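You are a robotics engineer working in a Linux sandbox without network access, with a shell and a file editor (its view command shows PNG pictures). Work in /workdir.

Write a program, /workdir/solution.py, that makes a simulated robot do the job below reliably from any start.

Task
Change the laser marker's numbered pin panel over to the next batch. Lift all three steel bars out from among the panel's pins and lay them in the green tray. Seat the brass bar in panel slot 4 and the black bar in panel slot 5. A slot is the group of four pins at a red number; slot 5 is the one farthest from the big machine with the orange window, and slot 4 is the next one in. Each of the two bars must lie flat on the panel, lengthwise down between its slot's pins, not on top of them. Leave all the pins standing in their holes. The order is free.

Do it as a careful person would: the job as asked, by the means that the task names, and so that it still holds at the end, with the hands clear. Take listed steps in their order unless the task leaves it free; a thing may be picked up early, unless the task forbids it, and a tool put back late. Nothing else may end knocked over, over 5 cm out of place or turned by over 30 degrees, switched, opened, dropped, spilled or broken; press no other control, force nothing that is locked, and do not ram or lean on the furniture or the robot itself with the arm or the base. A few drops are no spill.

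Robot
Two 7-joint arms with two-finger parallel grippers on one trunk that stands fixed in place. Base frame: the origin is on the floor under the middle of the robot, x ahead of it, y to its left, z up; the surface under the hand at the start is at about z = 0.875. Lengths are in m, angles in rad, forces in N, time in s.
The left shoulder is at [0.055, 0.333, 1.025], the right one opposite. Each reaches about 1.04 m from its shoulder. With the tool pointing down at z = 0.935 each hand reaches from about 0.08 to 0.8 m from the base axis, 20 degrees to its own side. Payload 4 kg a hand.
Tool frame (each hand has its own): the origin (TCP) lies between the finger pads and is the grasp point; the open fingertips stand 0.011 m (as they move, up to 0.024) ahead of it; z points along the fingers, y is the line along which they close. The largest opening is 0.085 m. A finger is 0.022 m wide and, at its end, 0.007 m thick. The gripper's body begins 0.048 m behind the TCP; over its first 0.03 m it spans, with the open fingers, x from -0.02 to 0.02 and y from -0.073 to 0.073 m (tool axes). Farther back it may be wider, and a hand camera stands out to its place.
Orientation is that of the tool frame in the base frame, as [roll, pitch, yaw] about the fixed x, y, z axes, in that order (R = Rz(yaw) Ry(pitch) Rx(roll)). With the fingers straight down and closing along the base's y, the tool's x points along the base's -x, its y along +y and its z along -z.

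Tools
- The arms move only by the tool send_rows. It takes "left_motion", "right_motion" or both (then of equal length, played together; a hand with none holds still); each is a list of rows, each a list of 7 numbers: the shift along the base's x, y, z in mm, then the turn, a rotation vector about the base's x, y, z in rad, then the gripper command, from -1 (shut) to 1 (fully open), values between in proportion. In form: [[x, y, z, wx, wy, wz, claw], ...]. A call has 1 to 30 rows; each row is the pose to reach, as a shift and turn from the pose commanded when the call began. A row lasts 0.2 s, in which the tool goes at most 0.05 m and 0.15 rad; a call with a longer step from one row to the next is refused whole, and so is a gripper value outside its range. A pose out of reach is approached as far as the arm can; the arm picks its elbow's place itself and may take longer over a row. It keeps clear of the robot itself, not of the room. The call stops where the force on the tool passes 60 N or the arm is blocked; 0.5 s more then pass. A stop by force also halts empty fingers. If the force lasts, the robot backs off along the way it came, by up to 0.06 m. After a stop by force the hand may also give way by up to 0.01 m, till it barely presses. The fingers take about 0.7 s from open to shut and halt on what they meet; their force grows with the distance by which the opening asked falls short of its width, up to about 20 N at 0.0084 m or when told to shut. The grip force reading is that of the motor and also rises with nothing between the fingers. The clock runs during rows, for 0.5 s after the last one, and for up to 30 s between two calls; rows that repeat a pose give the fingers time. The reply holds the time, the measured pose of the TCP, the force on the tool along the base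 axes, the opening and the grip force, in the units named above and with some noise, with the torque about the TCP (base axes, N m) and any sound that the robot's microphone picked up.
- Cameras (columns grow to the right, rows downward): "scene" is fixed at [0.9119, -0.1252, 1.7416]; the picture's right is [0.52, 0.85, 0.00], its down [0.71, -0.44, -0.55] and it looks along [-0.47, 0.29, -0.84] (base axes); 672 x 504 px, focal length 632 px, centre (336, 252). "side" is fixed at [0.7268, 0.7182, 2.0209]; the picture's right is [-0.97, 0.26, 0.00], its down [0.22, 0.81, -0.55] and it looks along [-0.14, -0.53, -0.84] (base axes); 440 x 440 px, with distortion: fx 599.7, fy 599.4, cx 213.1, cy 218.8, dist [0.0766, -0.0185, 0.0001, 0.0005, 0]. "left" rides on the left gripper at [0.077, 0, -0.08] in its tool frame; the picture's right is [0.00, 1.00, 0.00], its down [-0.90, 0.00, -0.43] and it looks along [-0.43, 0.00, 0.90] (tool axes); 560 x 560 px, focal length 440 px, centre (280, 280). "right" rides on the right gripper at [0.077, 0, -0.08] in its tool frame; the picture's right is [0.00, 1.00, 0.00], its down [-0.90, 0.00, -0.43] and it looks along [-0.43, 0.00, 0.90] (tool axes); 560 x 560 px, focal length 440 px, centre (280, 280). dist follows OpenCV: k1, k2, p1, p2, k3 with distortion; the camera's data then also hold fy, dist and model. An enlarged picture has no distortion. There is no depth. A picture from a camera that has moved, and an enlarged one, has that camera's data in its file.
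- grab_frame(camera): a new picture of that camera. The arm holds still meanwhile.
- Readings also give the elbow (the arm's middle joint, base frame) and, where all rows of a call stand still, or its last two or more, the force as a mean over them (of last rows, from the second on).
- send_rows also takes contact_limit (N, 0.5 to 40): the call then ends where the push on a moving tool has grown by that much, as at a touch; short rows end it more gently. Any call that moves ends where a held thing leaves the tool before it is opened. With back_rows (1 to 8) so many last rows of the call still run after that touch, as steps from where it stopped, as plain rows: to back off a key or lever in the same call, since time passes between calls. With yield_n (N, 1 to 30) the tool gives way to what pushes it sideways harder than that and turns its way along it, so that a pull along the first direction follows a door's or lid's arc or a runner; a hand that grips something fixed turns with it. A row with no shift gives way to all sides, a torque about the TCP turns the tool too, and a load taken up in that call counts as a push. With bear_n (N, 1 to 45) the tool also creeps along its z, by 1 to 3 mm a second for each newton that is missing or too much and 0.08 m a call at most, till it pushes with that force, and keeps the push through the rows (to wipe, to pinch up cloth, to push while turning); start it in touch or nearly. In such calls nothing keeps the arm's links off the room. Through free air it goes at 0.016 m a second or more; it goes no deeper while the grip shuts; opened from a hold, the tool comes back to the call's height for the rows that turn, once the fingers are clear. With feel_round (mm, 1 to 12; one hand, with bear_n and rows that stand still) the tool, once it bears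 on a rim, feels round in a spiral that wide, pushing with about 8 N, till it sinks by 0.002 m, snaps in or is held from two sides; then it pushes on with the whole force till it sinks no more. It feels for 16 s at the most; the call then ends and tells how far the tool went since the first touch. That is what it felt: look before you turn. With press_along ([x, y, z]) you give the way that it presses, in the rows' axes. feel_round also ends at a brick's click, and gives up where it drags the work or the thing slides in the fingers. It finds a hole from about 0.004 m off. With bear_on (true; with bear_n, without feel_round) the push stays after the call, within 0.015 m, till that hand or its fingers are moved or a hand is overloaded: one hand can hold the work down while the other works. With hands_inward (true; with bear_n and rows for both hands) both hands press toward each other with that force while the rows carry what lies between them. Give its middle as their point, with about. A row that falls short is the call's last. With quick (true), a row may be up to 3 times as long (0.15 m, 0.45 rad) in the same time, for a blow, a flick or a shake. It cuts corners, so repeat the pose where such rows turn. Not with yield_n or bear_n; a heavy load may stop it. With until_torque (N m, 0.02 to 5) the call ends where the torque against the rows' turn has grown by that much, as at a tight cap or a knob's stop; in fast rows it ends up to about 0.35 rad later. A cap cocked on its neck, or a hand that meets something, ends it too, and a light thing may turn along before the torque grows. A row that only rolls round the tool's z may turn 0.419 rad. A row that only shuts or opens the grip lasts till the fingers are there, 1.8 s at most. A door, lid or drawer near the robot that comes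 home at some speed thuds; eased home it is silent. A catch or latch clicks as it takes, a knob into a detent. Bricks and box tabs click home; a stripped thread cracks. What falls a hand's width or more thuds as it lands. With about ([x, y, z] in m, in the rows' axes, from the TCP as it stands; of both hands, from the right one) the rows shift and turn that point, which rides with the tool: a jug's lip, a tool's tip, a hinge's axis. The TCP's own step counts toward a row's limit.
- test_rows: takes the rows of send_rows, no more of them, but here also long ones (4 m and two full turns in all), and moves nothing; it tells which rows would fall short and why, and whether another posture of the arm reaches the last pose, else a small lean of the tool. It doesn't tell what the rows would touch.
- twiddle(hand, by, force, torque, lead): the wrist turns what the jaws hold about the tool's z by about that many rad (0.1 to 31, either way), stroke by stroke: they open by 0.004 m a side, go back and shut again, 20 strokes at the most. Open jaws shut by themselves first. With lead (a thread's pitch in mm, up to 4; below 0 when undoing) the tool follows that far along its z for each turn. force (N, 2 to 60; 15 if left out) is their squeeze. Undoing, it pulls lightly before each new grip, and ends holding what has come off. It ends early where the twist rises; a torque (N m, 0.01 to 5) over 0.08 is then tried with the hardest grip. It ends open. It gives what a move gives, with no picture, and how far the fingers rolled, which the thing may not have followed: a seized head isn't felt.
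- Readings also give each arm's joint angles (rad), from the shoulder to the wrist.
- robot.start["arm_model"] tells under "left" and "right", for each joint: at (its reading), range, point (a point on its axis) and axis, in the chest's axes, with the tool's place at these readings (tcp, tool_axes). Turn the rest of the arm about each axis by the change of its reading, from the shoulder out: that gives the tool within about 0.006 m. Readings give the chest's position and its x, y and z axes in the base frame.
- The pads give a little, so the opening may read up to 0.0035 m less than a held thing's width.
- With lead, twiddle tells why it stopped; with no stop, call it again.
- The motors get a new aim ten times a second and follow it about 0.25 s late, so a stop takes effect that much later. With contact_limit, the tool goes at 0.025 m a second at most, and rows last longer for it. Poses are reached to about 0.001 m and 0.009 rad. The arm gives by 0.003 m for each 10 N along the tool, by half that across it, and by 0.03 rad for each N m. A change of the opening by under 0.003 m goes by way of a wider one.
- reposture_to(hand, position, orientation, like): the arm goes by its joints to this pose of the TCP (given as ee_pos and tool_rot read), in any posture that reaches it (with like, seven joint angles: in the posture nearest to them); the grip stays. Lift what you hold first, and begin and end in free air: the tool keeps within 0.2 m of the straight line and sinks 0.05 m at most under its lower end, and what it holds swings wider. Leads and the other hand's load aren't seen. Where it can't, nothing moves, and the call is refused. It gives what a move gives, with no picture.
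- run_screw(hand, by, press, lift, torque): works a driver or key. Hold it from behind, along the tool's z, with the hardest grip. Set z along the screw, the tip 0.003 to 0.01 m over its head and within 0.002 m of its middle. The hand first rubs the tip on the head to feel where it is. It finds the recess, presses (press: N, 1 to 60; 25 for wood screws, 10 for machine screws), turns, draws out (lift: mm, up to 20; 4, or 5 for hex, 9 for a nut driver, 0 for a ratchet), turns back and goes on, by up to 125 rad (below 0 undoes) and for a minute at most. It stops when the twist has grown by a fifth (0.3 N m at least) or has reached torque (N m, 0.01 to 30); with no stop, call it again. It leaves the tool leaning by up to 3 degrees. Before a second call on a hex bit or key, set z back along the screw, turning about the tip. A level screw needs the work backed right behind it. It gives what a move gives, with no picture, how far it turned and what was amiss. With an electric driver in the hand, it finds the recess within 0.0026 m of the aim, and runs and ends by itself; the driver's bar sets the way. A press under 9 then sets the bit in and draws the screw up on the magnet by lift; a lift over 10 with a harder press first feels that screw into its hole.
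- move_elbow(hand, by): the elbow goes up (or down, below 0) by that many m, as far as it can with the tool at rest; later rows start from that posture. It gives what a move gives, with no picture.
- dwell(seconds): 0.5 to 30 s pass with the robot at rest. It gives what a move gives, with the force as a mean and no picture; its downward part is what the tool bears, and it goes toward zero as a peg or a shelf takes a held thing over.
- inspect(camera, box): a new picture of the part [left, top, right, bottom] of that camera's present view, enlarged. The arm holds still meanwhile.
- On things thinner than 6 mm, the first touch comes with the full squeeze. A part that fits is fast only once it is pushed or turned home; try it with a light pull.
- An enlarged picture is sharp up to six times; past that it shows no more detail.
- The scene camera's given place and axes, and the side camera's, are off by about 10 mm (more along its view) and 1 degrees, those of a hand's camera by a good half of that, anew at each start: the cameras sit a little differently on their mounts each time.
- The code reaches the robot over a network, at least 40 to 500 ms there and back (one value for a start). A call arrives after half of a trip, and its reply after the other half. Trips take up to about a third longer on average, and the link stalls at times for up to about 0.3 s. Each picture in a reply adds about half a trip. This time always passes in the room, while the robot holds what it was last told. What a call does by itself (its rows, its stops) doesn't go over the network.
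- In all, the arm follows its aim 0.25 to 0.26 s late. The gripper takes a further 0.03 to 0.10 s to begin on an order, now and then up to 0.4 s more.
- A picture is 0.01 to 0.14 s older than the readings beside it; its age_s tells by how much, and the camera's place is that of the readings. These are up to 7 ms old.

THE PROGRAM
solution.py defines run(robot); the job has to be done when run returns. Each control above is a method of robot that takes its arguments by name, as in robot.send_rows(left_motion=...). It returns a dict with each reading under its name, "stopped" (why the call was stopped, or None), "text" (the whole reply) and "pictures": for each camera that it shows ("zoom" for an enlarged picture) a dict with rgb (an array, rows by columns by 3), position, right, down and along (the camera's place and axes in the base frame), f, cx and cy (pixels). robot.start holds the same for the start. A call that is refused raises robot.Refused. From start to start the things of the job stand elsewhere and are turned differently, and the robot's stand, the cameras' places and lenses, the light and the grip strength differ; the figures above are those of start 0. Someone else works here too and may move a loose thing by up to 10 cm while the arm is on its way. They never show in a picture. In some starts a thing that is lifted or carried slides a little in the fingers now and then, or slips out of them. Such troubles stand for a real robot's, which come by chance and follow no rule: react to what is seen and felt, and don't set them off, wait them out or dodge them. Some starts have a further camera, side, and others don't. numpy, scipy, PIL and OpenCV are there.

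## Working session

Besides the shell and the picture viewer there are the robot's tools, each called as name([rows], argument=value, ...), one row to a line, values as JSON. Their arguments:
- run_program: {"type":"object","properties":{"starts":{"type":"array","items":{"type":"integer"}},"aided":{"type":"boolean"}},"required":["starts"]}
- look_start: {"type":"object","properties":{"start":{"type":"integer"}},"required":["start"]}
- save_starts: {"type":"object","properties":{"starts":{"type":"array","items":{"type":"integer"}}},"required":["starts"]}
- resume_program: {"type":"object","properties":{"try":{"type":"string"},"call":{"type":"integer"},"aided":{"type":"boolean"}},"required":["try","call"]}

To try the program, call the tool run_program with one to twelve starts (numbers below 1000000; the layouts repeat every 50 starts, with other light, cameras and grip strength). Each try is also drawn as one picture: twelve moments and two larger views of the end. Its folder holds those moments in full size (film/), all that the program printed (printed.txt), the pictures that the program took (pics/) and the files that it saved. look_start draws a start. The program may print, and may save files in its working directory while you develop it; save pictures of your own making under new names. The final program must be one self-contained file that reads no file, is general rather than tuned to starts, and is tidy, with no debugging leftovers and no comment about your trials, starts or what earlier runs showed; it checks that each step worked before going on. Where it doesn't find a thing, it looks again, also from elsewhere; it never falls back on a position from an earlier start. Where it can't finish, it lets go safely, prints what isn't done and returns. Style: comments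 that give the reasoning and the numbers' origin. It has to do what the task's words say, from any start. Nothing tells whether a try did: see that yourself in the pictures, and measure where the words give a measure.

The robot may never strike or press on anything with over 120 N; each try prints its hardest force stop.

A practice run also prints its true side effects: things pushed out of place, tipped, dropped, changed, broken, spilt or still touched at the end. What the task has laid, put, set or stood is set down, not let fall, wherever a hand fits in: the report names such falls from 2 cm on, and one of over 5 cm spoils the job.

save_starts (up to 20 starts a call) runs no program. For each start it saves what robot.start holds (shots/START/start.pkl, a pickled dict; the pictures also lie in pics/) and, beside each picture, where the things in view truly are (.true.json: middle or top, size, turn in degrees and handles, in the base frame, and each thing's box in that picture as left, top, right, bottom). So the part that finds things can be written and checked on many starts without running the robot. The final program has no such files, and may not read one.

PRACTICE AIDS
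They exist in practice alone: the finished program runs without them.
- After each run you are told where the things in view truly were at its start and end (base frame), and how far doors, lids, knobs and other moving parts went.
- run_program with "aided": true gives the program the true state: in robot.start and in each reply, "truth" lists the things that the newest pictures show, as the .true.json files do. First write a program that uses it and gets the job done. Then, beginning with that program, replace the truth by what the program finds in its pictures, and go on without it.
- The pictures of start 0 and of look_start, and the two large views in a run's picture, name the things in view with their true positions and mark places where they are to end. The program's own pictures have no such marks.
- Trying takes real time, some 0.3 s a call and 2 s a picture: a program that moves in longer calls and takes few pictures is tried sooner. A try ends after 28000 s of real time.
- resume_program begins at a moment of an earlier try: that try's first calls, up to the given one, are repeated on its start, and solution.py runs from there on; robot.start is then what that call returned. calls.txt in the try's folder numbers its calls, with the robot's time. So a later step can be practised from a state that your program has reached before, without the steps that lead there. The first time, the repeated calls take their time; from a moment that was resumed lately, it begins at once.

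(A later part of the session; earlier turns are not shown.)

run_program(starts=[10,11,14,19,20,22,26,29])

```text
start 10: the program ran to its end; ended at 243 s after 118 calls; force stops 0; side effects: none; picture: runs/009_start10/film.png
truly, at the start (base frame, m): steel bar middle [0.69, 0.215, 0.965], turned 135.0 degrees; done tray top [0.628, -0.124, 0.88], turned -42.0 degrees; brass bar middle [0.474, 0.049, 0.878], turned 135.0 degrees; panel slot 4 top [0.687, 0.212, 0.962], turned 135.0 degrees; black aluminium bar middle [0.544, -0.021, 0.88], turned 135.0 degrees; panel slot 5 top [0.636, 0.262, 0.962], turned 135.0 degrees; steel bar middle [0.737, 0.161, 0.965], turned 135.0 degrees; steel bar middle [0.788, 0.111, 0.965], turned 135.0 degrees; locating pin middle [0.61, 0.251, 0.963], turned 135.0 degrees; locating pin middle [0.625, 0.236, 0.963], turned 135.0 degrees; locating pin middle [0.647, 0.288, 0.963], turned 135.0 degrees; locating pin middle [0.662, 0.273, 0.963], turned 135.0 degrees; locating pin middle [0.661, 0.201, 0.963], turned 135.0 degrees; locating pin middle [0.676, 0.186, 0.963], turned 135.0 degrees; locating pin middle [0.698, 0.238, 0.963], turned 135.0 degrees; locating pin middle [0.713, 0.223, 0.963], turned 135.0 degrees
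truly, at the end (base frame, m): steel bar middle [0.665, -0.152, 0.883], turned 139.0 degrees; done tray top [0.628, -0.124, 0.88], turned -41.0 degrees; brass bar middle [0.689, 0.214, 0.965], turned 135.0 degrees; panel slot 4 top [0.687, 0.212, 0.962], turned 135.0 degrees; black aluminium bar middle [0.637, 0.261, 0.965], turned 135.0 degrees; panel slot 5 top [0.636, 0.262, 0.962], turned 135.0 degrees; steel bar middle [0.585, -0.084, 0.884], turned 153.0 degrees; steel bar middle [0.617, -0.115, 0.884], turned 138.0 degrees; gauge lever middle [0.321, 0.788, 1.07], turned to -0.0 degrees (shut 0.0, open 30.0); degreaser spray trigger middle [0.197, 0.841, 1.1], turned to -0.0 degrees (shut 0.0, open 20.0); gauge plunger middle [0.356, 0.752, 1.012], slid to -0.0 (shut 0.0, open 0.014); marked-parts tray middle [0.628, -0.124, 0.882], turned -41.0 degrees; degreaser spray middle [0.216, 0.81, 1.01], turned -60.0 degrees; thickness gauge middle [0.339, 0.735, 0.98], turned 135.0 degrees; station three button flap middle [0.577, -0.459, 0.893], turned to -0.0 degrees (shut 0.0, open 115.0); station three start button middle [0.583, -0.464, 0.891], slid to -0.0 (shut 0.0, open 0.004)
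truly, parts that move: gauge lever turns from 0 (shut) to 30 (open) degrees: -0 at the start, -0 to -0 on the way, -0 at the end; degreaser spray trigger turns from 0 (shut) to 20 (open) degrees: -0 at the start, -0 to -0 on the way, -0 at the end; gauge plunger slides from 0 (shut) to 14 (open) mm: -0 at the start, -0 to -0 on the way, -0 at the end; station three button flap turns from 0 (shut) to 115 (open) degrees: -0 at the start, -0 to -0 on the way, -0 at the end; station three start button slides from 0 (shut) to 4 (open) mm: -0 at the start, -0 to -0 on the way, -0 at the end; station two button flap turns from 0 (shut) to 115 (open) degrees: -0 at the start, -0 to -0 on the way, -0 at the end; station two start button slides from 0 (shut) to 4 (open) mm: -0 at the start, -0 to -0 on the way, -0 at the end; station one button flap turns from 0 (shut) to 115 (open) degrees: -0 at the start, -0 to -0 on the way, -0 at the end
The panel is changed over.

start 11: the program ran to its end; ended at 233 s after 112 calls; force stops 0; side effects: none; picture: runs/009_start11/film.png
truly, at the start (base frame, m): steel bar middle [0.69, 0.215, 0.965], turned 135.0 degrees; done tray top [0.48, -0.176, 0.881], turned -102.0 degrees; brass bar middle [0.474, 0.049, 0.878], turned 135.0 degrees; panel slot 4 top [0.687, 0.212, 0.962], turned 135.0 degrees; black aluminium bar middle [0.544, -0.021, 0.88], turned 135.0 degrees; panel slot 5 top [0.636, 0.262, 0.962], turned 135.0 degrees; steel bar middle [0.737, 0.161, 0.965], turned 135.0 degrees; steel bar middle [0.788, 0.111, 0.965], turned 135.0 degrees; marked-parts tray middle [0.48, -0.176, 0.883], turned -102.0 degrees; locating pin middle [0.61, 0.251, 0.963], turned 135.0 degrees; locating pin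 middle [0.625, 0.236, 0.963], turned 135.0 degrees; locating pin middle [0.661, 0.201, 0.963], turned 135.0 degrees; locating pin middle [0.647, 0.288, 0.963], turned 135.0 degrees; locating pin middle [0.662, 0.273, 0.963], turned 135.0 degrees; locating pin middle [0.676, 0.186, 0.963], turned 135.0 degrees; locating pin middle [0.698, 0.238, 0.963], turned 135.0 degrees
truly, at the end (base frame, m): steel bar middle [0.472, -0.222, 0.883], turned -132.0 degrees; done tray top [0.48, -0.176, 0.881], turned -102.0 degrees; brass bar middle [0.688, 0.213, 0.965], turned 136.0 degrees; panel slot 4 top [0.687, 0.212, 0.962], turned 135.0 degrees; black aluminium bar middle [0.638, 0.262, 0.965], turned 135.0 degrees; panel slot 5 top [0.636, 0.262, 0.962], turned 135.0 degrees; steel bar middle [0.492, -0.134, 0.884], turned -132.0 degrees; steel bar middle [0.481, -0.177, 0.883], turned -132.0 degrees; marked-parts tray middle [0.48, -0.176, 0.883], turned -102.0 degrees; gauge lever middle [0.321, 0.788, 1.07], turned to -0.0 degrees (shut 0.0, open 30.0); gauge plunger middle [0.356, 0.752, 1.012], slid to -0.0 (shut 0.0, open 0.014); degreaser spray middle [0.216, 0.81, 1.01], turned -60.0 degrees; thickness gauge middle [0.339, 0.735, 0.98], turned 135.0 degrees; parts scale middle [0.495, 0.608, 0.884], turned 135.0 degrees; station two button flap middle [0.754, -0.282, 0.893], turned to -0.0 degrees (shut 0.0, open 115.0)
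truly, parts that move: gauge lever turns from 0 (shut) to 30 (open) degrees: -0 at the start, -0 to -0 on the way, -0 at the end; gauge plunger slides from 0 (shut) to 14 (open) mm: -0 at the start, -0 to -0 on the way, -0 at the end; station two button flap turns from 0 (shut) to 115 (open) degrees: -0 at the start, -0 to -0 on the way, -0 at the end; station two start button slides from 0 (shut) to 4 (open) mm: -0 at the start, -0 to -0 on the way, -0 at the end
The panel is changed over.

start 14: the program ran to its end; ended at 242 s after 111 calls; force stops 0; side effects: none; picture: runs/009_start14/film.png
truly, at the start (base frame, m): steel bar middle [0.725, 0.179, 0.965], turned 135.0 degrees; done tray top [0.65, -0.185, 0.88], turned -33.0 degrees; brass bar middle [0.509, 0.014, 0.878], turned 135.0 degrees; panel slot 4 top [0.722, 0.176, 0.962], turned 135.0 degrees; black aluminium bar middle [0.58, -0.057, 0.88], turned 135.0 degrees; panel slot 5 top [0.672, 0.227, 0.962], turned 135.0 degrees; steel bar middle [0.773, 0.126, 0.965], turned 135.0 degrees; steel bar middle [0.823, 0.075, 0.965], turned 135.0 degrees; locating pin middle [0.646, 0.216, 0.963], turned 135.0 degrees; locating pin middle [0.661, 0.201, 0.963], turned 135.0 degrees; locating pin middle [0.683, 0.253, 0.963], turned 135.0 degrees; locating pin middle [0.696, 0.165, 0.963], turned 135.0 degrees; locating pin middle [0.698, 0.238, 0.963], turned 135.0 degrees; locating pin middle [0.711, 0.15, 0.963], turned 135.0 degrees; locating pin middle [0.733, 0.202, 0.963], turned 135.0 degrees; locating pin middle [0.748, 0.187, 0.963], turned 135.0 degrees
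truly, at the end (base frame, m): steel bar middle [0.69, -0.209, 0.883], turned 147.0 degrees; done tray top [0.65, -0.185, 0.88], turned -33.0 degrees; brass bar middle [0.722, 0.177, 0.965], turned 135.0 degrees; panel slot 4 top [0.722, 0.176, 0.962], turned 135.0 degrees; black aluminium bar middle [0.672, 0.228, 0.965], turned 135.0 degrees; panel slot 5 top [0.672, 0.227, 0.962], turned 135.0 degrees; steel bar middle [0.649, -0.186, 0.883], turned 147.0 degrees; steel bar middle [0.611, -0.162, 0.884], turned 147.0 degrees; degreaser spray trigger middle [0.233, 0.806, 1.1], turned to -0.0 degrees (shut 0.0, open 20.0); marked-parts tray middle [0.65, -0.185, 0.882], turned -33.0 degrees; degreaser spray middle [0.251, 0.774, 1.01], turned -60.0 degrees; glass cleaner spray middle [0.191, 0.884, 1.01], turned -75.0 degrees; station two button flap middle [0.79, -0.317, 0.893], turned to -0.0 degrees (shut 0.0, open 115.0)
truly, parts that move: degreaser spray trigger turns from 0 (shut) to 20 (open) degrees: -0 at the start, -0 to -0 on the way, -0 at the end; station two button flap turns from 0 (shut) to 115 (open) degrees: -0 at the start, -0 to -0 on the way, -0 at the end; station two start button slides from 0 (shut) to 4 (open) mm: -0 at the start, -0 to -0 on the way, -0 at the end
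Not done: 1 of the pins are out of their holes.

start 19: the program ran to its end; ended at 254 s after 111 calls; force stops 0; side effects: none; picture: runs/009_start19/film.png
truly, at the start (base frame, m): steel bar middle [0.69, 0.215, 0.965], turned 135.0 degrees; done tray top [0.633, -0.109, 0.88], turned -138.0 degrees; brass bar middle [0.474, 0.049, 0.878], turned 135.0 degrees; panel slot 4 top [0.687, 0.212, 0.962], turned 135.0 degrees; black aluminium bar middle [0.521, -0.036, 0.88], turned -178.0 degrees; panel slot 5 top [0.636, 0.262, 0.962], turned 135.0 degrees; steel bar middle [0.737, 0.161, 0.965], turned 135.0 degrees; steel bar middle [0.788, 0.111, 0.965], turned 135.0 degrees; locating pin middle [0.61, 0.251, 0.963], turned 135.0 degrees; locating pin middle [0.625, 0.236, 0.963], turned 135.0 degrees; locating pin middle [0.647, 0.288, 0.963], turned 135.0 degrees; locating pin middle [0.662, 0.273, 0.963], turned 135.0 degrees; locating pin middle [0.661, 0.201, 0.963], turned 135.0 degrees; locating pin middle [0.676, 0.186, 0.963], turned 135.0 degrees; locating pin middle [0.698, 0.238, 0.963], turned 135.0 degrees; locating pin middle [0.713, 0.223, 0.963], turned 135.0 degrees
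truly, at the end (base frame, m): steel bar middle [0.602, -0.14, 0.883], turned 42.0 degrees; done tray top [0.633, -0.109, 0.88], turned -138.0 degrees; brass bar middle [0.687, 0.212, 0.965], turned 135.0 degrees; panel slot 4 top [0.687, 0.212, 0.962], turned 135.0 degrees; black aluminium bar middle [0.637, 0.263, 0.965], turned 134.0 degrees; panel slot 5 top [0.636, 0.262, 0.962], turned 135.0 degrees; steel bar middle [0.636, -0.11, 0.883], turned 42.0 degrees; steel bar middle [0.668, -0.079, 0.883], turned 177.0 degrees; gauge lever middle [0.321, 0.788, 1.07], turned to -0.0 degrees (shut 0.0, open 30.0); gauge plunger middle [0.356, 0.752, 1.012], slid to -0.0 (shut 0.0, open 0.014); marked-parts tray middle [0.633, -0.109, 0.882], turned -138.0 degrees; degreaser spray middle [0.216, 0.81, 1.01], turned -60.0 degrees; thickness gauge middle [0.339, 0.735, 0.98], turned 135.0 degrees; glass cleaner spray trigger middle [0.146, 0.955, 1.1], turned to -0.0 degrees (shut 0.0, open 20.0); station three button flap middle [0.577, -0.459, 0.893], turned to -0.0 degrees (shut 0.0, open 115.0); station three start button middle [0.583, -0.464, 0.891], slid to -0.0 (shut 0.0, open 0.004)
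truly, parts that move: gauge lever turns from 0 (shut) to 30 (open) degrees: -0 at the start, -0 to -0 on the way, -0 at the end; gauge plunger slides from 0 (shut) to 14 (open) mm: -0 at the start, -0 to -0 on the way, -0 at the end; glass cleaner spray trigger turns from 0 (shut) to 20 (open) degrees: -0 at the start, -0 to -0 on the way, -0 at the end; station three button flap turns from 0 (shut) to 115 (open) degrees: -0 at the start, -0 to -0 on the way, -0 at the end; station three start button slides from 0 (shut) to 4 (open) mm: -0 at the start, -0 to -0 on the way, -0 at the end; station two button flap turns from 0 (shut) to 115 (open) degrees: -0 at the start, -0 to -0 on the way, -0 at the end; station two start button slides from 0 (shut) to 4 (open) mm: -0 at the start, -0 to -0 on the way, -0 at the end
The panel is changed over.

start 20: the program ran to its end; ended at 292 s after 131 calls; force stops 0; side effects: none; picture: runs/009_start20/film.png
truly, at the start (base frame, m): steel bar middle [0.76, 0.215, 0.965], turned 135.0 degrees; done tray top [0.419, -0.046, 0.879], turned -105.0 degrees; brass bar middle [0.544, 0.049, 0.878], turned 135.0 degrees; panel slot 4 top [0.758, 0.212, 0.962], turned 135.0 degrees; black aluminium bar middle [0.615, -0.021, 0.88], turned 135.0 degrees; panel slot 5 top [0.707, 0.262, 0.962], turned 135.0 degrees; steel bar middle [0.808, 0.161, 0.965], turned 135.0 degrees; steel bar middle [0.859, 0.111, 0.965], turned 135.0 degrees; marked-parts tray middle [0.419, -0.046, 0.881], turned -105.0 degrees; locating pin middle [0.681, 0.251, 0.963], turned 135.0 degrees; locating pin middle [0.696, 0.236, 0.963], turned 135.0 degrees; locating pin middle [0.718, 0.288, 0.963], turned 135.0 degrees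; locating pin middle [0.733, 0.273, 0.963], turned 135.0 degrees; locating pin middle [0.732, 0.201, 0.963], turned 135.0 degrees; locating pin middle [0.747, 0.186, 0.963], turned 135.0 degrees; locating pin middle [0.768, 0.238, 0.963], turned 135.0 degrees
truly, at the end (base frame, m): steel bar middle [0.419, -0.047, 0.882], turned -135.0 degrees; done tray top [0.419, -0.046, 0.879], turned -105.0 degrees; brass bar middle [0.759, 0.212, 0.965], turned 136.0 degrees; panel slot 4 top [0.758, 0.212, 0.962], turned 135.0 degrees; black aluminium bar middle [0.706, 0.263, 0.965], turned 136.0 degrees; panel slot 5 top [0.707, 0.262, 0.962], turned 135.0 degrees; steel bar middle [0.433, -0.005, 0.882], turned 60.0 degrees; steel bar middle [0.409, -0.091, 0.882], turned -135.0 degrees; marked-parts tray middle [0.419, -0.046, 0.881], turned -105.0 degrees; station three button flap middle [0.648, -0.459, 0.893], turned to -0.0 degrees (shut 0.0, open 115.0); station three start button middle [0.653, -0.464, 0.891], slid to -0.0 (shut 0.0, open 0.004); station two button flap middle [0.825, -0.282, 0.893], turned to -0.0 degrees (shut 0.0, open 115.0); station two start button middle [0.83, -0.287, 0.891], slid to -0.0 (shut 0.0, open 0.004)
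truly, parts that move: station three button flap turns from 0 (shut) to 115 (open) degrees: -0 at the start, -0 to -0 on the way, -0 at the end; station three start button slides from 0 (shut) to 4 (open) mm: -0 at the start, -0 to -0 on the way, -0 at the end; station two button flap turns from 0 (shut) to 115 (open) degrees: -0 at the start, -0 to -0 on the way, -0 at the end; station two start button slides from 0 (shut) to 4 (open) mm: -0 at the start, -0 to -0 on the way, -0 at the end
Setback: stopped in row 8 (right hand): the held thing left the tool; the commanded pose is now the measured one
The panel is changed over.

start 22: the program ran to its end; ended at 255 s after 116 calls; force stops 0; side effects: none; picture: runs/009_start22/film.png
truly, at the start (base frame, m): steel bar middle [0.69, 0.215, 0.965], turned 135.0 degrees; done tray top [0.387, -0.061, 0.88], turned -137.0 degrees; brass bar middle [0.474, 0.049, 0.878], turned 135.0 degrees; panel slot 4 top [0.687, 0.212, 0.962], turned 135.0 degrees; black aluminium bar middle [0.544, -0.021, 0.88], turned 135.0 degrees; panel slot 5 top [0.636, 0.262, 0.962], turned 135.0 degrees; steel bar middle [0.737, 0.161, 0.965], turned 135.0 degrees; steel bar middle [0.788, 0.111, 0.965], turned 135.0 degrees; marked-parts tray middle [0.387, -0.061, 0.882], turned -137.0 degrees; locating pin middle [0.61, 0.251, 0.963], turned 135.0 degrees; locating pin middle [0.625, 0.236, 0.963], turned 135.0 degrees; locating pin middle [0.661, 0.201, 0.963], turned 135.0 degrees; locating pin middle [0.647, 0.288, 0.963], turned 135.0 degrees; locating pin middle [0.676, 0.186, 0.963], turned 135.0 degrees; locating pin middle [0.662, 0.273, 0.963], turned 135.0 degrees; locating pin middle [0.711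, 0.15, 0.963], turned 135.0 degrees
truly, at the end (base frame, m): steel bar middle [0.432, -0.021, 0.884], turned -153.0 degrees; done tray top [0.387, -0.061, 0.88], turned -137.0 degrees; brass bar middle [0.688, 0.215, 0.965], turned 135.0 degrees; panel slot 4 top [0.687, 0.212, 0.962], turned 135.0 degrees; black aluminium bar middle [0.637, 0.263, 0.965], turned 135.0 degrees; panel slot 5 top [0.636, 0.262, 0.962], turned 135.0 degrees; steel bar middle [0.4, -0.049, 0.884], turned -137.0 degrees; steel bar middle [0.354, -0.089, 0.883], turned -138.0 degrees; gauge lever middle [0.321, 0.788, 1.07], turned to -0.0 degrees (shut 0.0, open 30.0); marked-parts tray middle [0.387, -0.061, 0.882], turned -137.0 degrees; gauge plunger middle [0.356, 0.752, 1.012], slid to -0.0 (shut 0.0, open 0.014); degreaser spray middle [0.216, 0.81, 1.01], turned -60.0 degrees; thickness gauge middle [0.339, 0.735, 0.98], turned 135.0 degrees; glass cleaner spray trigger middle [0.146, 0.955, 1.1], turned to -0.0 degrees (shut 0.0, open 20.0); parts scale middle [0.495, 0.608, 0.884], turned 135.0 degrees; glass cleaner spray middle [0.156, 0.919, 1.01], turned -75.0 degrees
truly, parts that move: gauge lever turns from 0 (shut) to 30 (open) degrees: -0 at the start, -0 to -0 on the way, -0 at the end; gauge plunger slides from 0 (shut) to 14 (open) mm: -0 at the start, -0 to -0 on the way, -0 at the end; glass cleaner spray trigger turns from 0 (shut) to 20 (open) degrees: -0 at the start, -0 to -0 on the way, -0 at the end
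The panel is changed over.

start 26: the program ran to its end; ended at 1252 s after 460 calls; force stops 0; side effects: none; picture: runs/009_start26/film.png
truly, at the start (base frame, m): steel bar middle [0.69, 0.285, 0.965], turned 135.0 degrees; done tray top [0.398, -0.056, 0.88], turned -69.0 degrees; brass bar middle [0.474, 0.12, 0.878], turned 135.0 degrees; panel slot 4 top [0.687, 0.282, 0.962], turned 135.0 degrees; black aluminium bar middle [0.556, 0.035, 0.88], turned -158.0 degrees; panel slot 5 top [0.636, 0.333, 0.962], turned 135.0 degrees; steel bar middle [0.737, 0.232, 0.965], turned 135.0 degrees; steel bar middle [0.788, 0.181, 0.965], turned 135.0 degrees; marked-parts tray middle [0.398, -0.056, 0.882], turned -69.0 degrees; locating pin middle [0.61, 0.322, 0.963], turned 135.0 degrees; locating pin middle [0.625, 0.307, 0.963], turned 135.0 degrees
truly, at the end (base frame, m): steel bar middle [0.415, -0.098, 0.883], turned -144.0 degrees; done tray top [0.398, -0.056, 0.88], turned -69.0 degrees; brass bar middle [0.467, 0.244, 0.881], turned 25.0 degrees; panel slot 4 top [0.687, 0.282, 0.962], turned 135.0 degrees; black aluminium bar middle [0.635, 0.332, 0.965], turned 135.0 degrees; panel slot 5 top [0.636, 0.333, 0.962], turned 135.0 degrees; steel bar middle [0.407, -0.021, 0.883], turned 21.0 degrees; steel bar middle [0.38, -0.015, 0.883], turned -144.0 degrees; marked-parts tray middle [0.398, -0.056, 0.882], turned -69.0 degrees; gauge lever middle [0.321, 0.859, 1.07], turned to -0.0 degrees (shut 0.0, open 30.0); locating pin middle [0.727, 0.206, 0.963], turned 135.0 degrees; gauge plunger middle [0.356, 0.823, 1.012], slid to -0.0 (shut 0.0, open 0.014); locating pin middle [0.711, 0.221, 0.963], turned 127.0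 degrees; locating pin middle [0.762, 0.17, 0.963], turned 135.0 degrees; locating pin middle [0.676, 0.256, 0.963], turned 135.0 degrees; locating pin middle [0.661, 0.272, 0.963], turned 146.0 degrees
truly, parts that move: gauge lever turns from 0 (shut) to 30 (open) degrees: -0 at the start, -0 to -0 on the way, -0 at the end; gauge plunger slides from 0 (shut) to 14 (open) mm: -0 at the start, -0 to -0 on the way, -0 at the end; station three button flap turns from 0 (shut) to 115 (open) degrees: -0 at the start, -0 to -0 on the way, -0 at the end; station three start button slides from 0 (shut) to 4 (open) mm: -0 at the start, -0 to -0 on the way, -0 at the end; station two button flap turns from 0 (shut) to 115 (open) degrees: -0 at the start, -0 to -0 on the way, -0 at the end; station two start button slides from 0 (shut) to 4 (open) mm: -0 at the start, -0 to -0 on the way, -0 at the end
Setback: out of reach
Setback: stopped in row 7 (right hand): the held thing left the tool; the commanded pose is now the measured one
Setback: stopped in row 4 (right hand): the held thing left the tool; the commanded pose is now the measured one
Setback: stopped in row 10 (right hand): the held thing left the tool; the commanded pose is now the measured one
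Not done: the brass bar is not seated in slot 4.

start 29: the program ran to its end; ended at 337 s after 139 calls; force stops 0; side effects: none; picture: runs/009_start29/film.png
truly, at the start (base frame, m): steel bar middle [0.69, 0.215, 0.965], turned 135.0 degrees; done tray top [0.375, 0.045, 0.879], turned 38.0 degrees; brass bar middle [0.475, 0.049, 0.878], turned 133.0 degrees; panel slot 4 top [0.687, 0.212, 0.962], turned 135.0 degrees; black aluminium bar middle [0.525, -0.035, 0.88], turned -60.0 degrees; panel slot 5 top [0.636, 0.262, 0.962], turned 135.0 degrees; steel bar middle [0.737, 0.161, 0.965], turned 135.0 degrees; steel bar middle [0.788, 0.111, 0.965], turned 135.0 degrees; marked-parts tray middle [0.375, 0.045, 0.881], turned 38.0 degrees; locating pin middle [0.61, 0.251, 0.963], turned 135.0 degrees; locating pin middle [0.625, 0.236, 0.963], turned 135.0 degrees; locating pin middle [0.647, 0.288, 0.963], turned 135.0 degrees; locating pin middle [0.662, 0.273, 0.963], turned 135.0 degrees; locating pin middle [0.661, 0.201, 0.963], turned 135.0 degrees; locating pin middle [0.676, 0.186, 0.963], turned 135.0 degrees; locating pin middle [0.698, 0.238, 0.963], turned 135.0 degrees
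truly, at the end (base frame, m): steel bar middle [0.422, 0.08, 0.882], turned -158.0 degrees; done tray top [0.374, 0.046, 0.879], turned 38.0 degrees; brass bar middle [0.687, 0.213, 0.965], turned 135.0 degrees; panel slot 4 top [0.687, 0.212, 0.962], turned 135.0 degrees; black aluminium bar middle [0.637, 0.262, 0.965], turned -45.0 degrees; panel slot 5 top [0.636, 0.262, 0.962], turned 135.0 degrees; steel bar middle [0.337, 0.018, 0.882], turned -142.0 degrees; steel bar middle [0.386, 0.055, 0.882], turned -142.0 degrees; marked-parts tray middle [0.374, 0.046, 0.881], turned 38.0 degrees; thickness gauge middle [0.339, 0.735, 0.98], turned 135.0 degrees; station three button flap middle [0.577, -0.459, 0.893], turned to -0.0 degrees (shut 0.0, open 115.0); station three start button middle [0.583, -0.464, 0.891], slid to -0.0 (shut 0.0, open 0.004); station two button flap middle [0.754, -0.282, 0.893], turned to -0.0 degrees (shut 0.0, open 115.0); parts scale middle [0.495, 0.608, 0.884], turned 135.0 degrees; station two start button middle [0.759, -0.287, 0.891], slid to -0.0 (shut 0.0, open 0.004)
truly, parts that move: station three button flap turns from 0 (shut) to 115 (open) degrees: -0 at the start, -0 to -0 on the way, -0 at the end; station three start button slides from 0 (shut) to 4 (open) mm: -0 at the start, -0 to -0 on the way, -0 at the end; station two button flap turns from 0 (shut) to 115 (open) degrees: -0 at the start, -0 to -0 on the way, -0 at the end; station two start button slides from 0 (shut) to 4 (open) mm: -0 at the start, -0 to -0 on the way, -0 at the end
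The panel is changed over.
```

View /workdir/runs/009_start26/film.png

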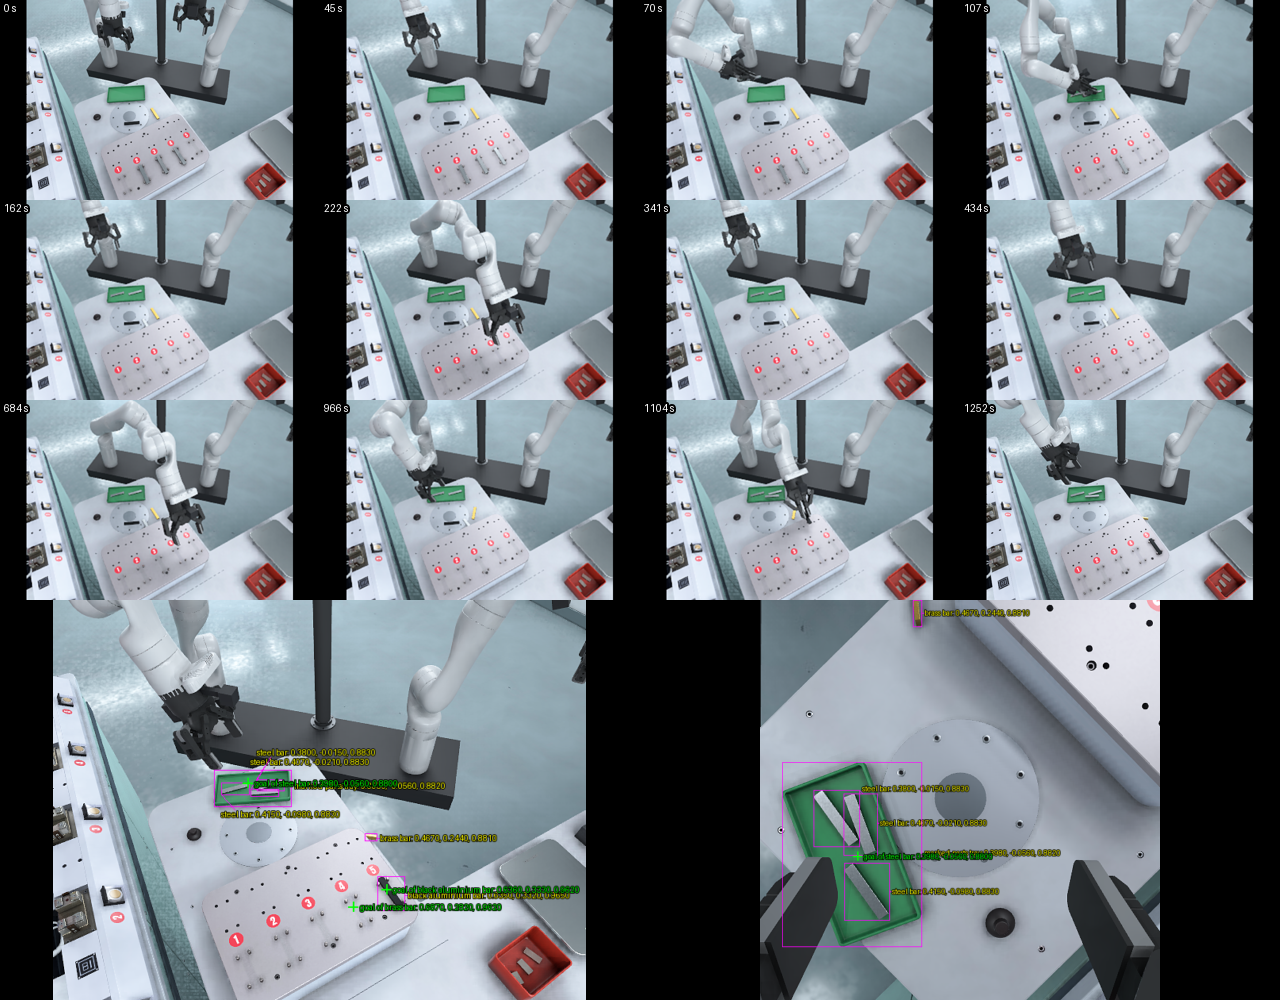

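```bash
cd /workdir && grep -v '^# tray_has_moved .V. -> False' runs/009_start26/trace.txt | grep -E '^#|stopped|reach' | grep -v ' test ' | cut -c1-260 | head -120
```

```text
# find_panel [[0.0017, 0.0021, 0.0016, 0.0024, 0.0053, -0.0121] F([0.7371, 0.2318, 0.9625],45.0)] -> None
# survey tray F([0.397, -0.0574, 0.8755],111.0)[brassF([0.4726, 0.1186, 0.8775],45.0)r0.70 blackF([0.5561, 0.0352, 0.8775],113.0)r0.58 steelF([0.6897, 0.2848, 0.9625],45.0)r0.39 steelF([0.7873, 0.1816, 0.9625],45.0)r0.38 steelF([0.7357, 0.2318, 0.9625],45.0)r0
# choose_grip [steelF([0.6897, 0.2848, 0.9625],45.0)r0.39] -> G(t0 a0 l46 o0.028)
# measure_bar [V F([0.6897, 0.2848, 0.9625],45.0)] -> F([0.6888, 0.285, 0.9625],45.0)
28 61.6 send20 [0.6868, 0.2869, 0.9618] h45.0 l46.5 op0.0278 g0.0 F[0.6, 0.6, 0.3] j[1.0, 1.0, 0.7, 0.9, -1.0, 0.7, 0.5] stopped in row 18 (right hand): the force on the tool changed by as much as was asked; the commanded pose now 
# lower [P([0.6889, 0.2851, 0.9621],45.0,46)] -> -0.0003
# pick [steelF([0.6897, 0.2848, 0.9625],45.0)r0.39 G(t0 a0 l46 o0.028)] -> True
35 75.9 send19 [0.4149, -0.099, 0.8799] h125.8 l46.1 op0.0126 g34.8 F[-0.4, -0.2, 0.6] j[0.1, 0.7, 0.0, 1.7, -0.7, 1.3, 2.5] stopped in row 17 (right hand): the force on the tool changed by as much as was asked; the commanded pose now 
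# lower [P([0.413, -0.0993, 0.8805],126.0,46)] -> -0.0006
# let_go [] -> steelF([0.415, -0.0992, 0.8799],125.7)r0.39
# measure_bar [V F([0.415, -0.0992, 0.8799],125.7)] -> F([0.4142, -0.0976, 0.8799],125.2)
# confirm [steelF([0.415, -0.0992, 0.8799],125.7)r0.39 F([0.415, -0.0992, 0.8799],125.7) [0.0070 0.1047]] -> None
# choose_grip [steelF([0.7873, 0.1816, 0.9625],45.0)r0.38] -> G(t0 a0 l46 o0.028)
# measure_bar [V F([0.7873, 0.1816, 0.9625],45.0)] -> F([0.7873, 0.1812, 0.9625],45.0)
44 92.8 send19 [0.7882, 0.1807, 0.9617] h44.9 l45.9 op0.0279 g0.4 F[0.0, 1.3, 1.0] j[0.7, 1.0, 0.5, 0.8, -0.9, 0.7, 0.6] stopped in row 18 (right hand): the force on the tool changed by as much as was asked; the commanded pose now 
# lower [P([0.7874, 0.1813, 0.9621],45.0,46)] -> -0.0004
# pick [steelF([0.7873, 0.1816, 0.9625],45.0)r0.38 G(t0 a0 l46 o0.028)] -> True
51 106.8 send19 [0.3791, -0.015, 0.8798] h126.1 l46.2 op0.0128 g34.8 F[0.5, 0.6, -0.4] j[0.2, 0.7, -0.1, 1.7, -0.8, 1.2, 2.4] stopped in row 16 (right hand): the force on the tool changed by as much as was asked; the commanded pose now 
# lower [P([0.3808, -0.0153, 0.8805],126.0,46)] -> -0.0007
# let_go [] -> steelF([0.38, -0.0149, 0.8798],126.1)r0.38
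# measure_bar [V F([0.38, -0.0149, 0.8798],126.1)] -> F([0.3793, -0.0143, 0.8798],126.1)
# confirm [steelF([0.38, -0.0149, 0.8798],126.1)r0.38 F([0.38, -0.0149, 0.8798],126.1) [0.0070 0.1047]] -> None
# choose_grip [steelF([0.7357, 0.2318, 0.9625],45.0)r0.23] -> G(t0 a0 l46 o0.028)
# measure_bar [V F([0.7357, 0.2318, 0.9625],45.0)] -> F([0.7367, 0.2318, 0.9625],45.0)
60 126.9 send19 [0.7359, 0.2324, 0.9618] h45.3 l46.3 op0.0277 g0.2 F[1.2, 0.1, 1.0] j[0.8, 1.0, 0.5, 0.9, -0.8, 0.6, 0.6] stopped in row 17 (right hand): the force on the tool changed by as much as was asked; the commanded pose now 
# lower [P([0.7368, 0.2319, 0.9621],45.0,46)] -> -0.0003
# pick [steelF([0.7357, 0.2318, 0.9625],45.0)r0.23 G(t0 a0 l46 o0.028)] -> True
67 139.9 send19 [0.5466, 0.102, 0.8779] h45.1 l45.9 op0.0129 g34.5 F[0.8, 0.1, 0.6] j[0.3, 0.7, -0.5, 1.9, -0.8, -0.3, 1.1] stopped in row 17 (right hand): the force on the tool changed by as much as was asked; the commanded pose now 
# lower [P([0.5484, 0.1025, 0.8765],45.0,46)] -> 0.0014
# let_go [] -> steelF([0.5465, 0.1019, 0.8779],45.1)r0.23
# set_aside [] -> None
# survey tray F([0.397, -0.0574, 0.8755],111.0)[brassF([0.4726, 0.1186, 0.8775],45.0)r0.69 blackF([0.5547, 0.0338, 0.8775],113.0)r0.58 steelF([0.3772, -0.0136, 0.8805],125.0)r0.52 steelF([0.4125, -0.0999, 0.8805],125.0)r0.37 steelF([0.5469, 0.1024, 0.8775],45.
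# choose_grip [steelF([0.5469, 0.1024, 0.8775],45.0)r0.34] -> G(t0 a0 l46 o0.028)
# measure_bar [V F([0.5469, 0.1024, 0.8775],45.0)] -> F([0.5467, 0.1029, 0.8775],45.0)
84 198.9 send20 [0.5477, 0.104, 0.8763] h45.1 l45.8 op0.0281 g0.1 F[-0.2, -0.4, -0.3] j[0.3, 0.7, -0.5, 1.9, -0.8, -0.3, 1.1] stopped in row 19 (right hand): the force on the tool changed by as much as was asked; the commanded pose now 
# lower [P([0.5468, 0.103, 0.8771],45.0,46)] -> -0.0008
# pick [steelF([0.5469, 0.1024, 0.8775],45.0)r0.34 G(t0 a0 l46 o0.028)] -> True
91 211.0 send19 [0.5471, 0.1039, 0.8768] h45.1 l46.2 op0.0132 g34.8 F[0.1, 0.3, 0.9] j[0.3, 0.7, -0.5, 1.9, -0.8, -0.3, 1.0] stopped in row 17 (right hand): the force on the tool changed by as much as was asked; the commanded pose now 
# lower [P([0.5484, 0.1025, 0.8765],45.0,46)] -> 0.0003
# let_go [] -> steelF([0.547, 0.1038, 0.8768],45.1)r0.34
# set_aside [] -> None
# survey tray F([0.397, -0.0574, 0.8755],111.0)[brassF([0.4719, 0.1179, 0.8775],45.0)r0.70 blackF([0.5547, 0.0338, 0.8775],113.0)r0.58 steelF([0.3772, -0.015, 0.8805],125.0)r0.50 steelF([0.4147, -0.0977, 0.8805],125.0)r0.37 steelF([0.5462, 0.1031, 0.8775],45.0
# choose_grip [steelF([0.5462, 0.1031, 0.8775],45.0)r0.29] -> G(t0 a0 l46 o0.028)
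# measure_bar [V F([0.5462, 0.1031, 0.8775],45.0)] -> F([0.546, 0.1033, 0.8775],44.5)
107 276.5 send19 [0.5453, 0.1024, 0.8764] h44.4 l46.2 op0.0282 g0.0 F[0.1, -0.3, 1.2] j[0.3, 0.7, -0.6, 1.9, -0.8, -0.3, 1.1] stopped in row 17 (right hand): the force on the tool changed by as much as was asked; the commanded pose now 
# lower [P([0.5461, 0.1034, 0.8771],44.5,46)] -> -0.0007
# pick [steelF([0.5462, 0.1031, 0.8775],45.0)r0.29 G(t0 a0 l46 o0.028)] -> True
114 288.7 send19 [0.5492, 0.1034, 0.8768] h45.1 l46.0 op0.0134 g34.1 F[-0.2, -0.1, 0.2] j[0.3, 0.7, -0.5, 1.9, -0.8, -0.3, 1.1] stopped in row 17 (right hand): the force on the tool changed by as much as was asked; the commanded pose now 
# lower [P([0.5484, 0.1025, 0.8765],45.0,46)] -> 0.0003
# let_go [] -> steelF([0.5489, 0.1033, 0.8766],45.1)r0.29
# set_aside [] -> None
# survey tray F([0.397, -0.0574, 0.8755],111.0)[brassF([0.4726, 0.1186, 0.8775],45.0)r0.64 blackF([0.5554, 0.0345, 0.8775],113.0)r0.56 steelF([0.3772, -0.015, 0.8805],125.0)r0.51 steelF([0.4118, -0.0991, 0.8805],125.0)r0.36 steelF([0.549, 0.1045, 0.8775],49.0)
# choose_grip [steelF([0.549, 0.1045, 0.8775],49.0)r0.28] -> G(t0 a0 l46 o0.028)
# measure_bar [V F([0.549, 0.1045, 0.8775],49.0)] -> F([0.5496, 0.1044, 0.8775],45.0)
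130 354.2 send22 [0.5503, 0.1065, 0.8743] h45.2 l46.1 op0.0275 g0.1 F[0.0, 0.0, 0.1] j[0.9, 0.6, 0.4, 1.9, -2.2, 0.3, 2.2] stopped in row 20 (right hand): the force on the tool changed by as much as was asked; the commanded pose now 
# lower [P([0.5497, 0.1045, 0.8771],45.0,46)] -> -0.0028
# pick [steelF([0.549, 0.1045, 0.8775],49.0)r0.28 G(t0 a0 l46 o0.028)] -> True
137 367.0 send19 [0.5487, 0.1041, 0.8756] h45.2 l46.1 op0.0133 g35.1 F[0.7, 1.7, 1.0] j[1.0, 0.6, 0.4, 1.9, -2.2, 0.3, 2.2] stopped in row 18 (right hand): the force on the tool changed by as much as was asked; the commanded pose now 
# lower [P([0.5484, 0.1025, 0.8765],45.0,46)] -> -0.0009
# let_go [] -> steelF([0.5475, 0.1027, 0.8765],45.2)r0.28
# set_aside [] -> None
157 415.0 send8 [0.8051, 0.1555, 1.0055] h44.6 l44.4 op0.085 g0.1 F[0.5, 0.0, -0.1] j[0.3, 1.3, -1.7, 0.5, -1.5, -1.1, 3.1] right hand out of reach, approached as far as the arm canrow 6 (row 6: joint 7 at its end (1 is at the shoulder); short by 0.005 m and 0
# survey RAISED Setback('out of reach')
# survey tray F([0.397, -0.0574, 0.8755],111.0)[brassF([0.4726, 0.1186, 0.8775],45.0)r0.68 blackF([0.5554, 0.0345, 0.8775],113.0)r0.57 steelF([0.3772, -0.015, 0.8805],125.0)r0.55 steelF([0.4125, -0.0999, 0.8805],125.0)r0.40 steelF([0.5462, 0.1031, 0.8775],45.0
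# choose_grip [steelF([0.5462, 0.1031, 0.8775],45.0)r0.37] -> G(t0 a0 l46 o0.028)
# measure_bar [V F([0.5462, 0.1031, 0.8775],45.0)] -> F([0.5465, 0.1024, 0.8775],45.0)
176 498.9 send20 [0.5442, 0.1027, 0.8763] h44.8 l45.9 op0.0278 g0.0 F[-0.4, 0.6, 0.1] j[1.0, 0.6, 0.5, 1.9, -2.2, 0.4, 2.1] stopped in row 18 (right hand): the force on the tool changed by as much as was asked; the commanded pose now 
# lower [P([0.5466, 0.1025, 0.8771],45.0,46)] -> -0.0008
# pick [steelF([0.5462, 0.1031, 0.8775],45.0)r0.37 G(t0 a0 l46 o0.028)] -> True
183 511.2 send17 [0.5492, 0.1023, 0.8768] h44.9 l45.9 op0.0135 g34.1 F[-0.2, -0.2, 0.2] j[1.0, 0.6, 0.5, 1.9, -2.1, 0.4, 2.1] stopped in row 14 (right hand): the force on the tool changed by as much as was asked; the commanded pose now 
# lower [P([0.5484, 0.1025, 0.8765],45.0,46)] -> 0.0003
# let_go [] -> steelF([0.5484, 0.103, 0.8767],44.9)r0.37
# set_aside [] -> None
# survey tray F([0.397, -0.0574, 0.8755],111.0)[brassF([0.4719, 0.1194, 0.8775],45.0)r0.66 blackF([0.5547, 0.0338, 0.8775],113.0)r0.58 steelF([0.3772, -0.0136, 0.8805],125.0)r0.52 steelF([0.4147, -0.0977, 0.8805],125.0)r0.36 steelF([0.549, 0.1031, 0.8775],45.0
# choose_grip [steelF([0.549, 0.1031, 0.8775],45.0)r0.22] -> G(t0 a0 l46 o0.028)
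# measure_bar [V F([0.549, 0.1031, 0.8775],45.0)] -> F([0.5497, 0.1031, 0.8775],44.5)
202 581.6 send20 [0.5492, 0.1017, 0.8762] h44.7 l46.1 op0.0286 g0.0 F[0.0, 0.2, 0.4] j[1.1, 0.6, 0.6, 1.9, -2.1, 0.4, 2.0] stopped in row 17 (right hand): the force on the tool changed by as much as was asked; the commanded pose now 
# lower [P([0.5498, 0.1032, 0.8771],44.5,46)] -> -0.0008
# pick [steelF([0.549, 0.1031, 0.8775],45.0)r0.22 G(t0 a0 l46 o0.028)] -> True
210 595.5 send19 [0.5476, 0.1034, 0.8769] h44.6 l46.0 op0.0133 g34.6 F[-0.7, 0.5, 0.3] j[1.1, 0.7, 0.6, 1.9, -2.1, 0.4, 2.0] stopped in row 17 (right hand): the force on the tool changed by as much as was asked; the commanded pose now 
# lower [P([0.5484, 0.1025, 0.8765],45.0,46)] -> 0.0004
# let_go [] -> steelF([0.5475, 0.1032, 0.8768],44.6)r0.22
# set_aside [] -> None
# survey tray F([0.397, -0.0574, 0.8755],111.0)[brassF([0.4726, 0.1186, 0.8775],45.0)r0.68 blackF([0.5547, 0.0338, 0.8775],113.0)r0.57 steelF([0.3772, -0.015, 0.8805],125.0)r0.54 steelF([0.4118, -0.0991, 0.8805],125.0)r0.41 steelF([0.5476, 0.1045, 0.8775],45.0
# choose_grip [steelF([0.5476, 0.1045, 0.8775],45.0)r0.29] -> G(t0 a0 l46 o0.028)
# measure_bar [V F([0.5476, 0.1045, 0.8775],45.0)] -> F([0.5487, 0.1045, 0.8775],44.5)
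227 660.5 send18 [0.5503, 0.1047, 0.8758] h44.5 l46.1 op0.0281 g0.1 F[1.0, 0.7, 0.3] j[1.1, 0.7, 0.6, 1.9, -2.1, 0.4, 2.0] stopped in row 17 (right hand): the force on the tool changed by as much as was asked; the commanded pose now 
# lower [P([0.5488, 0.1046, 0.8771],44.5,46)] -> -0.0013
# pick [steelF([0.5476, 0.1045, 0.8775],45.0)r0.29 G(t0 a0 l46 o0.028)] -> True
234 672.5 send18 [0.5484, 0.103, 0.8764] h45.0 l45.7 op0.0135 g34.9 F[0.2, 0.3, -1.0] j[1.1, 0.7, 0.6, 1.9, -2.1, 0.4, 2.0] stopped in row 15 (right hand): the force on the tool changed by as much as was asked; the commanded pose now 
# lower [P([0.5484, 0.1025, 0.8765],45.0,46)] -> -0.0001
# let_go [] -> steelF([0.5483, 0.1027, 0.8766],45.0)r0.29
# set_aside [] -> None
# survey tray F([0.397, -0.0574, 0.8755],111.0)[brassF([0.4726, 0.1186, 0.8775],45.0)r0.63 blackF([0.5554, 0.0331, 0.8775],109.0)r0.55 steelF([0.3793, -0.0143, 0.8805],125.0)r0.50 steelF([0.4125, -0.0999, 0.8805],125.0)r0.40 steelF([0.5469, 0.1038, 0.8775],45.
# choose_grip [steelF([0.5469, 0.1038, 0.8775],45.0)r0.21] -> G(t0 a0 l46 o0.028)
# measure_bar [V F([0.5469, 0.1038, 0.8775],45.0)] -> F([0.5478, 0.1029, 0.8775],45.0)
252 738.7 send19 [0.5514, 0.1017, 0.8763] h44.6 l46.1 op0.0275 g0.2 F[0.3, 0.1, 0.3] j[1.1, 0.7, 0.6, 1.9, -2.1, 0.4, 2.0] stopped in row 17 (right hand): the force on the tool changed by as much as was asked; the commanded pose now 
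# lower [P([0.5479, 0.103, 0.8771],45.0,46)] -> -0.0008
# pick [steelF([0.5469, 0.1038, 0.8775],45.0)r0.21 G(t0 a0 l46 o0.028)] -> True
259 749.2 send7 [0.5487, 0.1024, 0.9033] h45.0 l46.1 op0.0 g28.1 F[0.4, 0.4, 0.1] j[1.0, 0.6, 0.5, 1.9, -2.0, 0.3, 1.9] stopped in row 7 (right hand): the held thing left the tool; the commanded pose is now the measured oneheardthud
# set_aside RAISED Setback('stopped in row 7 (right hand): the held thing left the tool; the commanded pose is now the measured one')
# survey tray F([0.397, -0.0574, 0.8755],111.0)[brassF([0.4719, 0.1194, 0.8775],45.0)r0.63 blackF([0.5547, 0.0338, 0.8775],113.0)r0.61 steelF([0.3772, -0.0136, 0.8805],125.0)r0.51 steelF([0.4118, -0.0991, 0.8805],125.0)r0.40] pending 2 -> None
# choose_grip [brassF([0.4719, 0.1194, 0.8775],45.0)r0.63] -> G(t0 a0 l46 o0.028)
# measure_bar [V F([0.4719, 0.1194, 0.8775],45.0)] -> F([0.473, 0.1197, 0.8775],45.5)
305 850.0 send19 [0.4747, 0.1193, 0.8744] h45.1 l46.1 op0.0284 g0.1 F[-0.1, 0.3, 0.6] j[1.4, 0.7, 0.8, 2.1, -2.3, 0.5, 2.0] stopped in row 18 (right hand): the force on the tool changed by as much as was asked; the commanded pose now 
# lower [P([0.4731, 0.1198, 0.8771],45.5,46)] -> -0.0027
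# pick [brassF([0.4719, 0.1194, 0.8775],45.0)r0.63 G(t0 a0 l46 o0.028)] -> True
308 854.9 send11 [0.4759, 0.1202, 0.9642] h45.1 l46.4 op0.0 g25.1 F[-0.4, 0.6, 1.5] j[1.2, 0.4, 0.4, 2.0, -1.5, 0.1, 1.4] stopped in row 4 (right hand): the held thing left the tool; the commanded pose is now the measured one
# aim_at_slot RAISED Setback('stopped in row 4 (right hand): the held thing left the tool; the commanded pose is now the measured one')
# survey tray F([0.397, -0.0574, 0.8755],111.0)[blackF([0.5561, 0.0352, 0.8775],113.0)r0.59 steelF([0.3772, -0.0136, 0.8805],125.0)r0.52 brassF([0.4719, 0.1151, 0.8775],189.0)r0.46 steelF([0.4132, -0.0991, 0.8805],125.0)r0.40 steelF([0.5412, 0.108, 0.8775],53.
# choose_grip [steelF([0.5412, 0.108, 0.8775],53.0)r0.23] -> G(t0 a0 l46 o0.028)
# measure_bar [V F([0.5412, 0.108, 0.8775],53.0)] -> F([0.5412, 0.108, 0.8775],50.0)
352 976.2 send20 [0.5432, 0.1075, 0.8756] h50.3 l45.7 op0.0276 g0.0 F[-0.3, 0.8, 0.6] j[1.1, 0.7, 0.6, 1.9, -2.0, 0.5, 2.0] stopped in row 18 (right hand): the force on the tool changed by as much as was asked; the commanded pose now 
# lower [P([0.5413, 0.1081, 0.8771],50.0,46)] -> -0.0015
# pick [steelF([0.5412, 0.108, 0.8775],53.0)r0.23 G(t0 a0 l46 o0.028)] -> True
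360 990.1 send19 [0.5076, 0.0601, 0.8769] h45.0 l46.1 op0.013 g34.2 F[-0.2, 0.2, 0.4] j[1.2, 0.6, 0.8, 2.1, -2.2, 0.6, 2.1] stopped in row 18 (right hand): the force on the tool changed by as much as was asked; the commanded pose now 
# lower [P([0.506, 0.0601, 0.8765],45.0,46)] -> 0.0004
# let_go [] -> steelF([0.5071, 0.0596, 0.8767],45.0)r0.23
# set_aside [] -> None
# survey tray F([0.397, -0.0574, 0.8755],111.0)[blackF([0.5554, 0.0345, 0.8775],113.0)r0.57 steelF([0.3772, -0.015, 0.8805],125.0)r0.55 brassF([0.4712, 0.1158, 0.8775],189.0)r0.46 steelF([0.4118, -0.0991, 0.8805],125.0)r0.38 steelF([0.503, 0.0571, 0.8775],45.0
```

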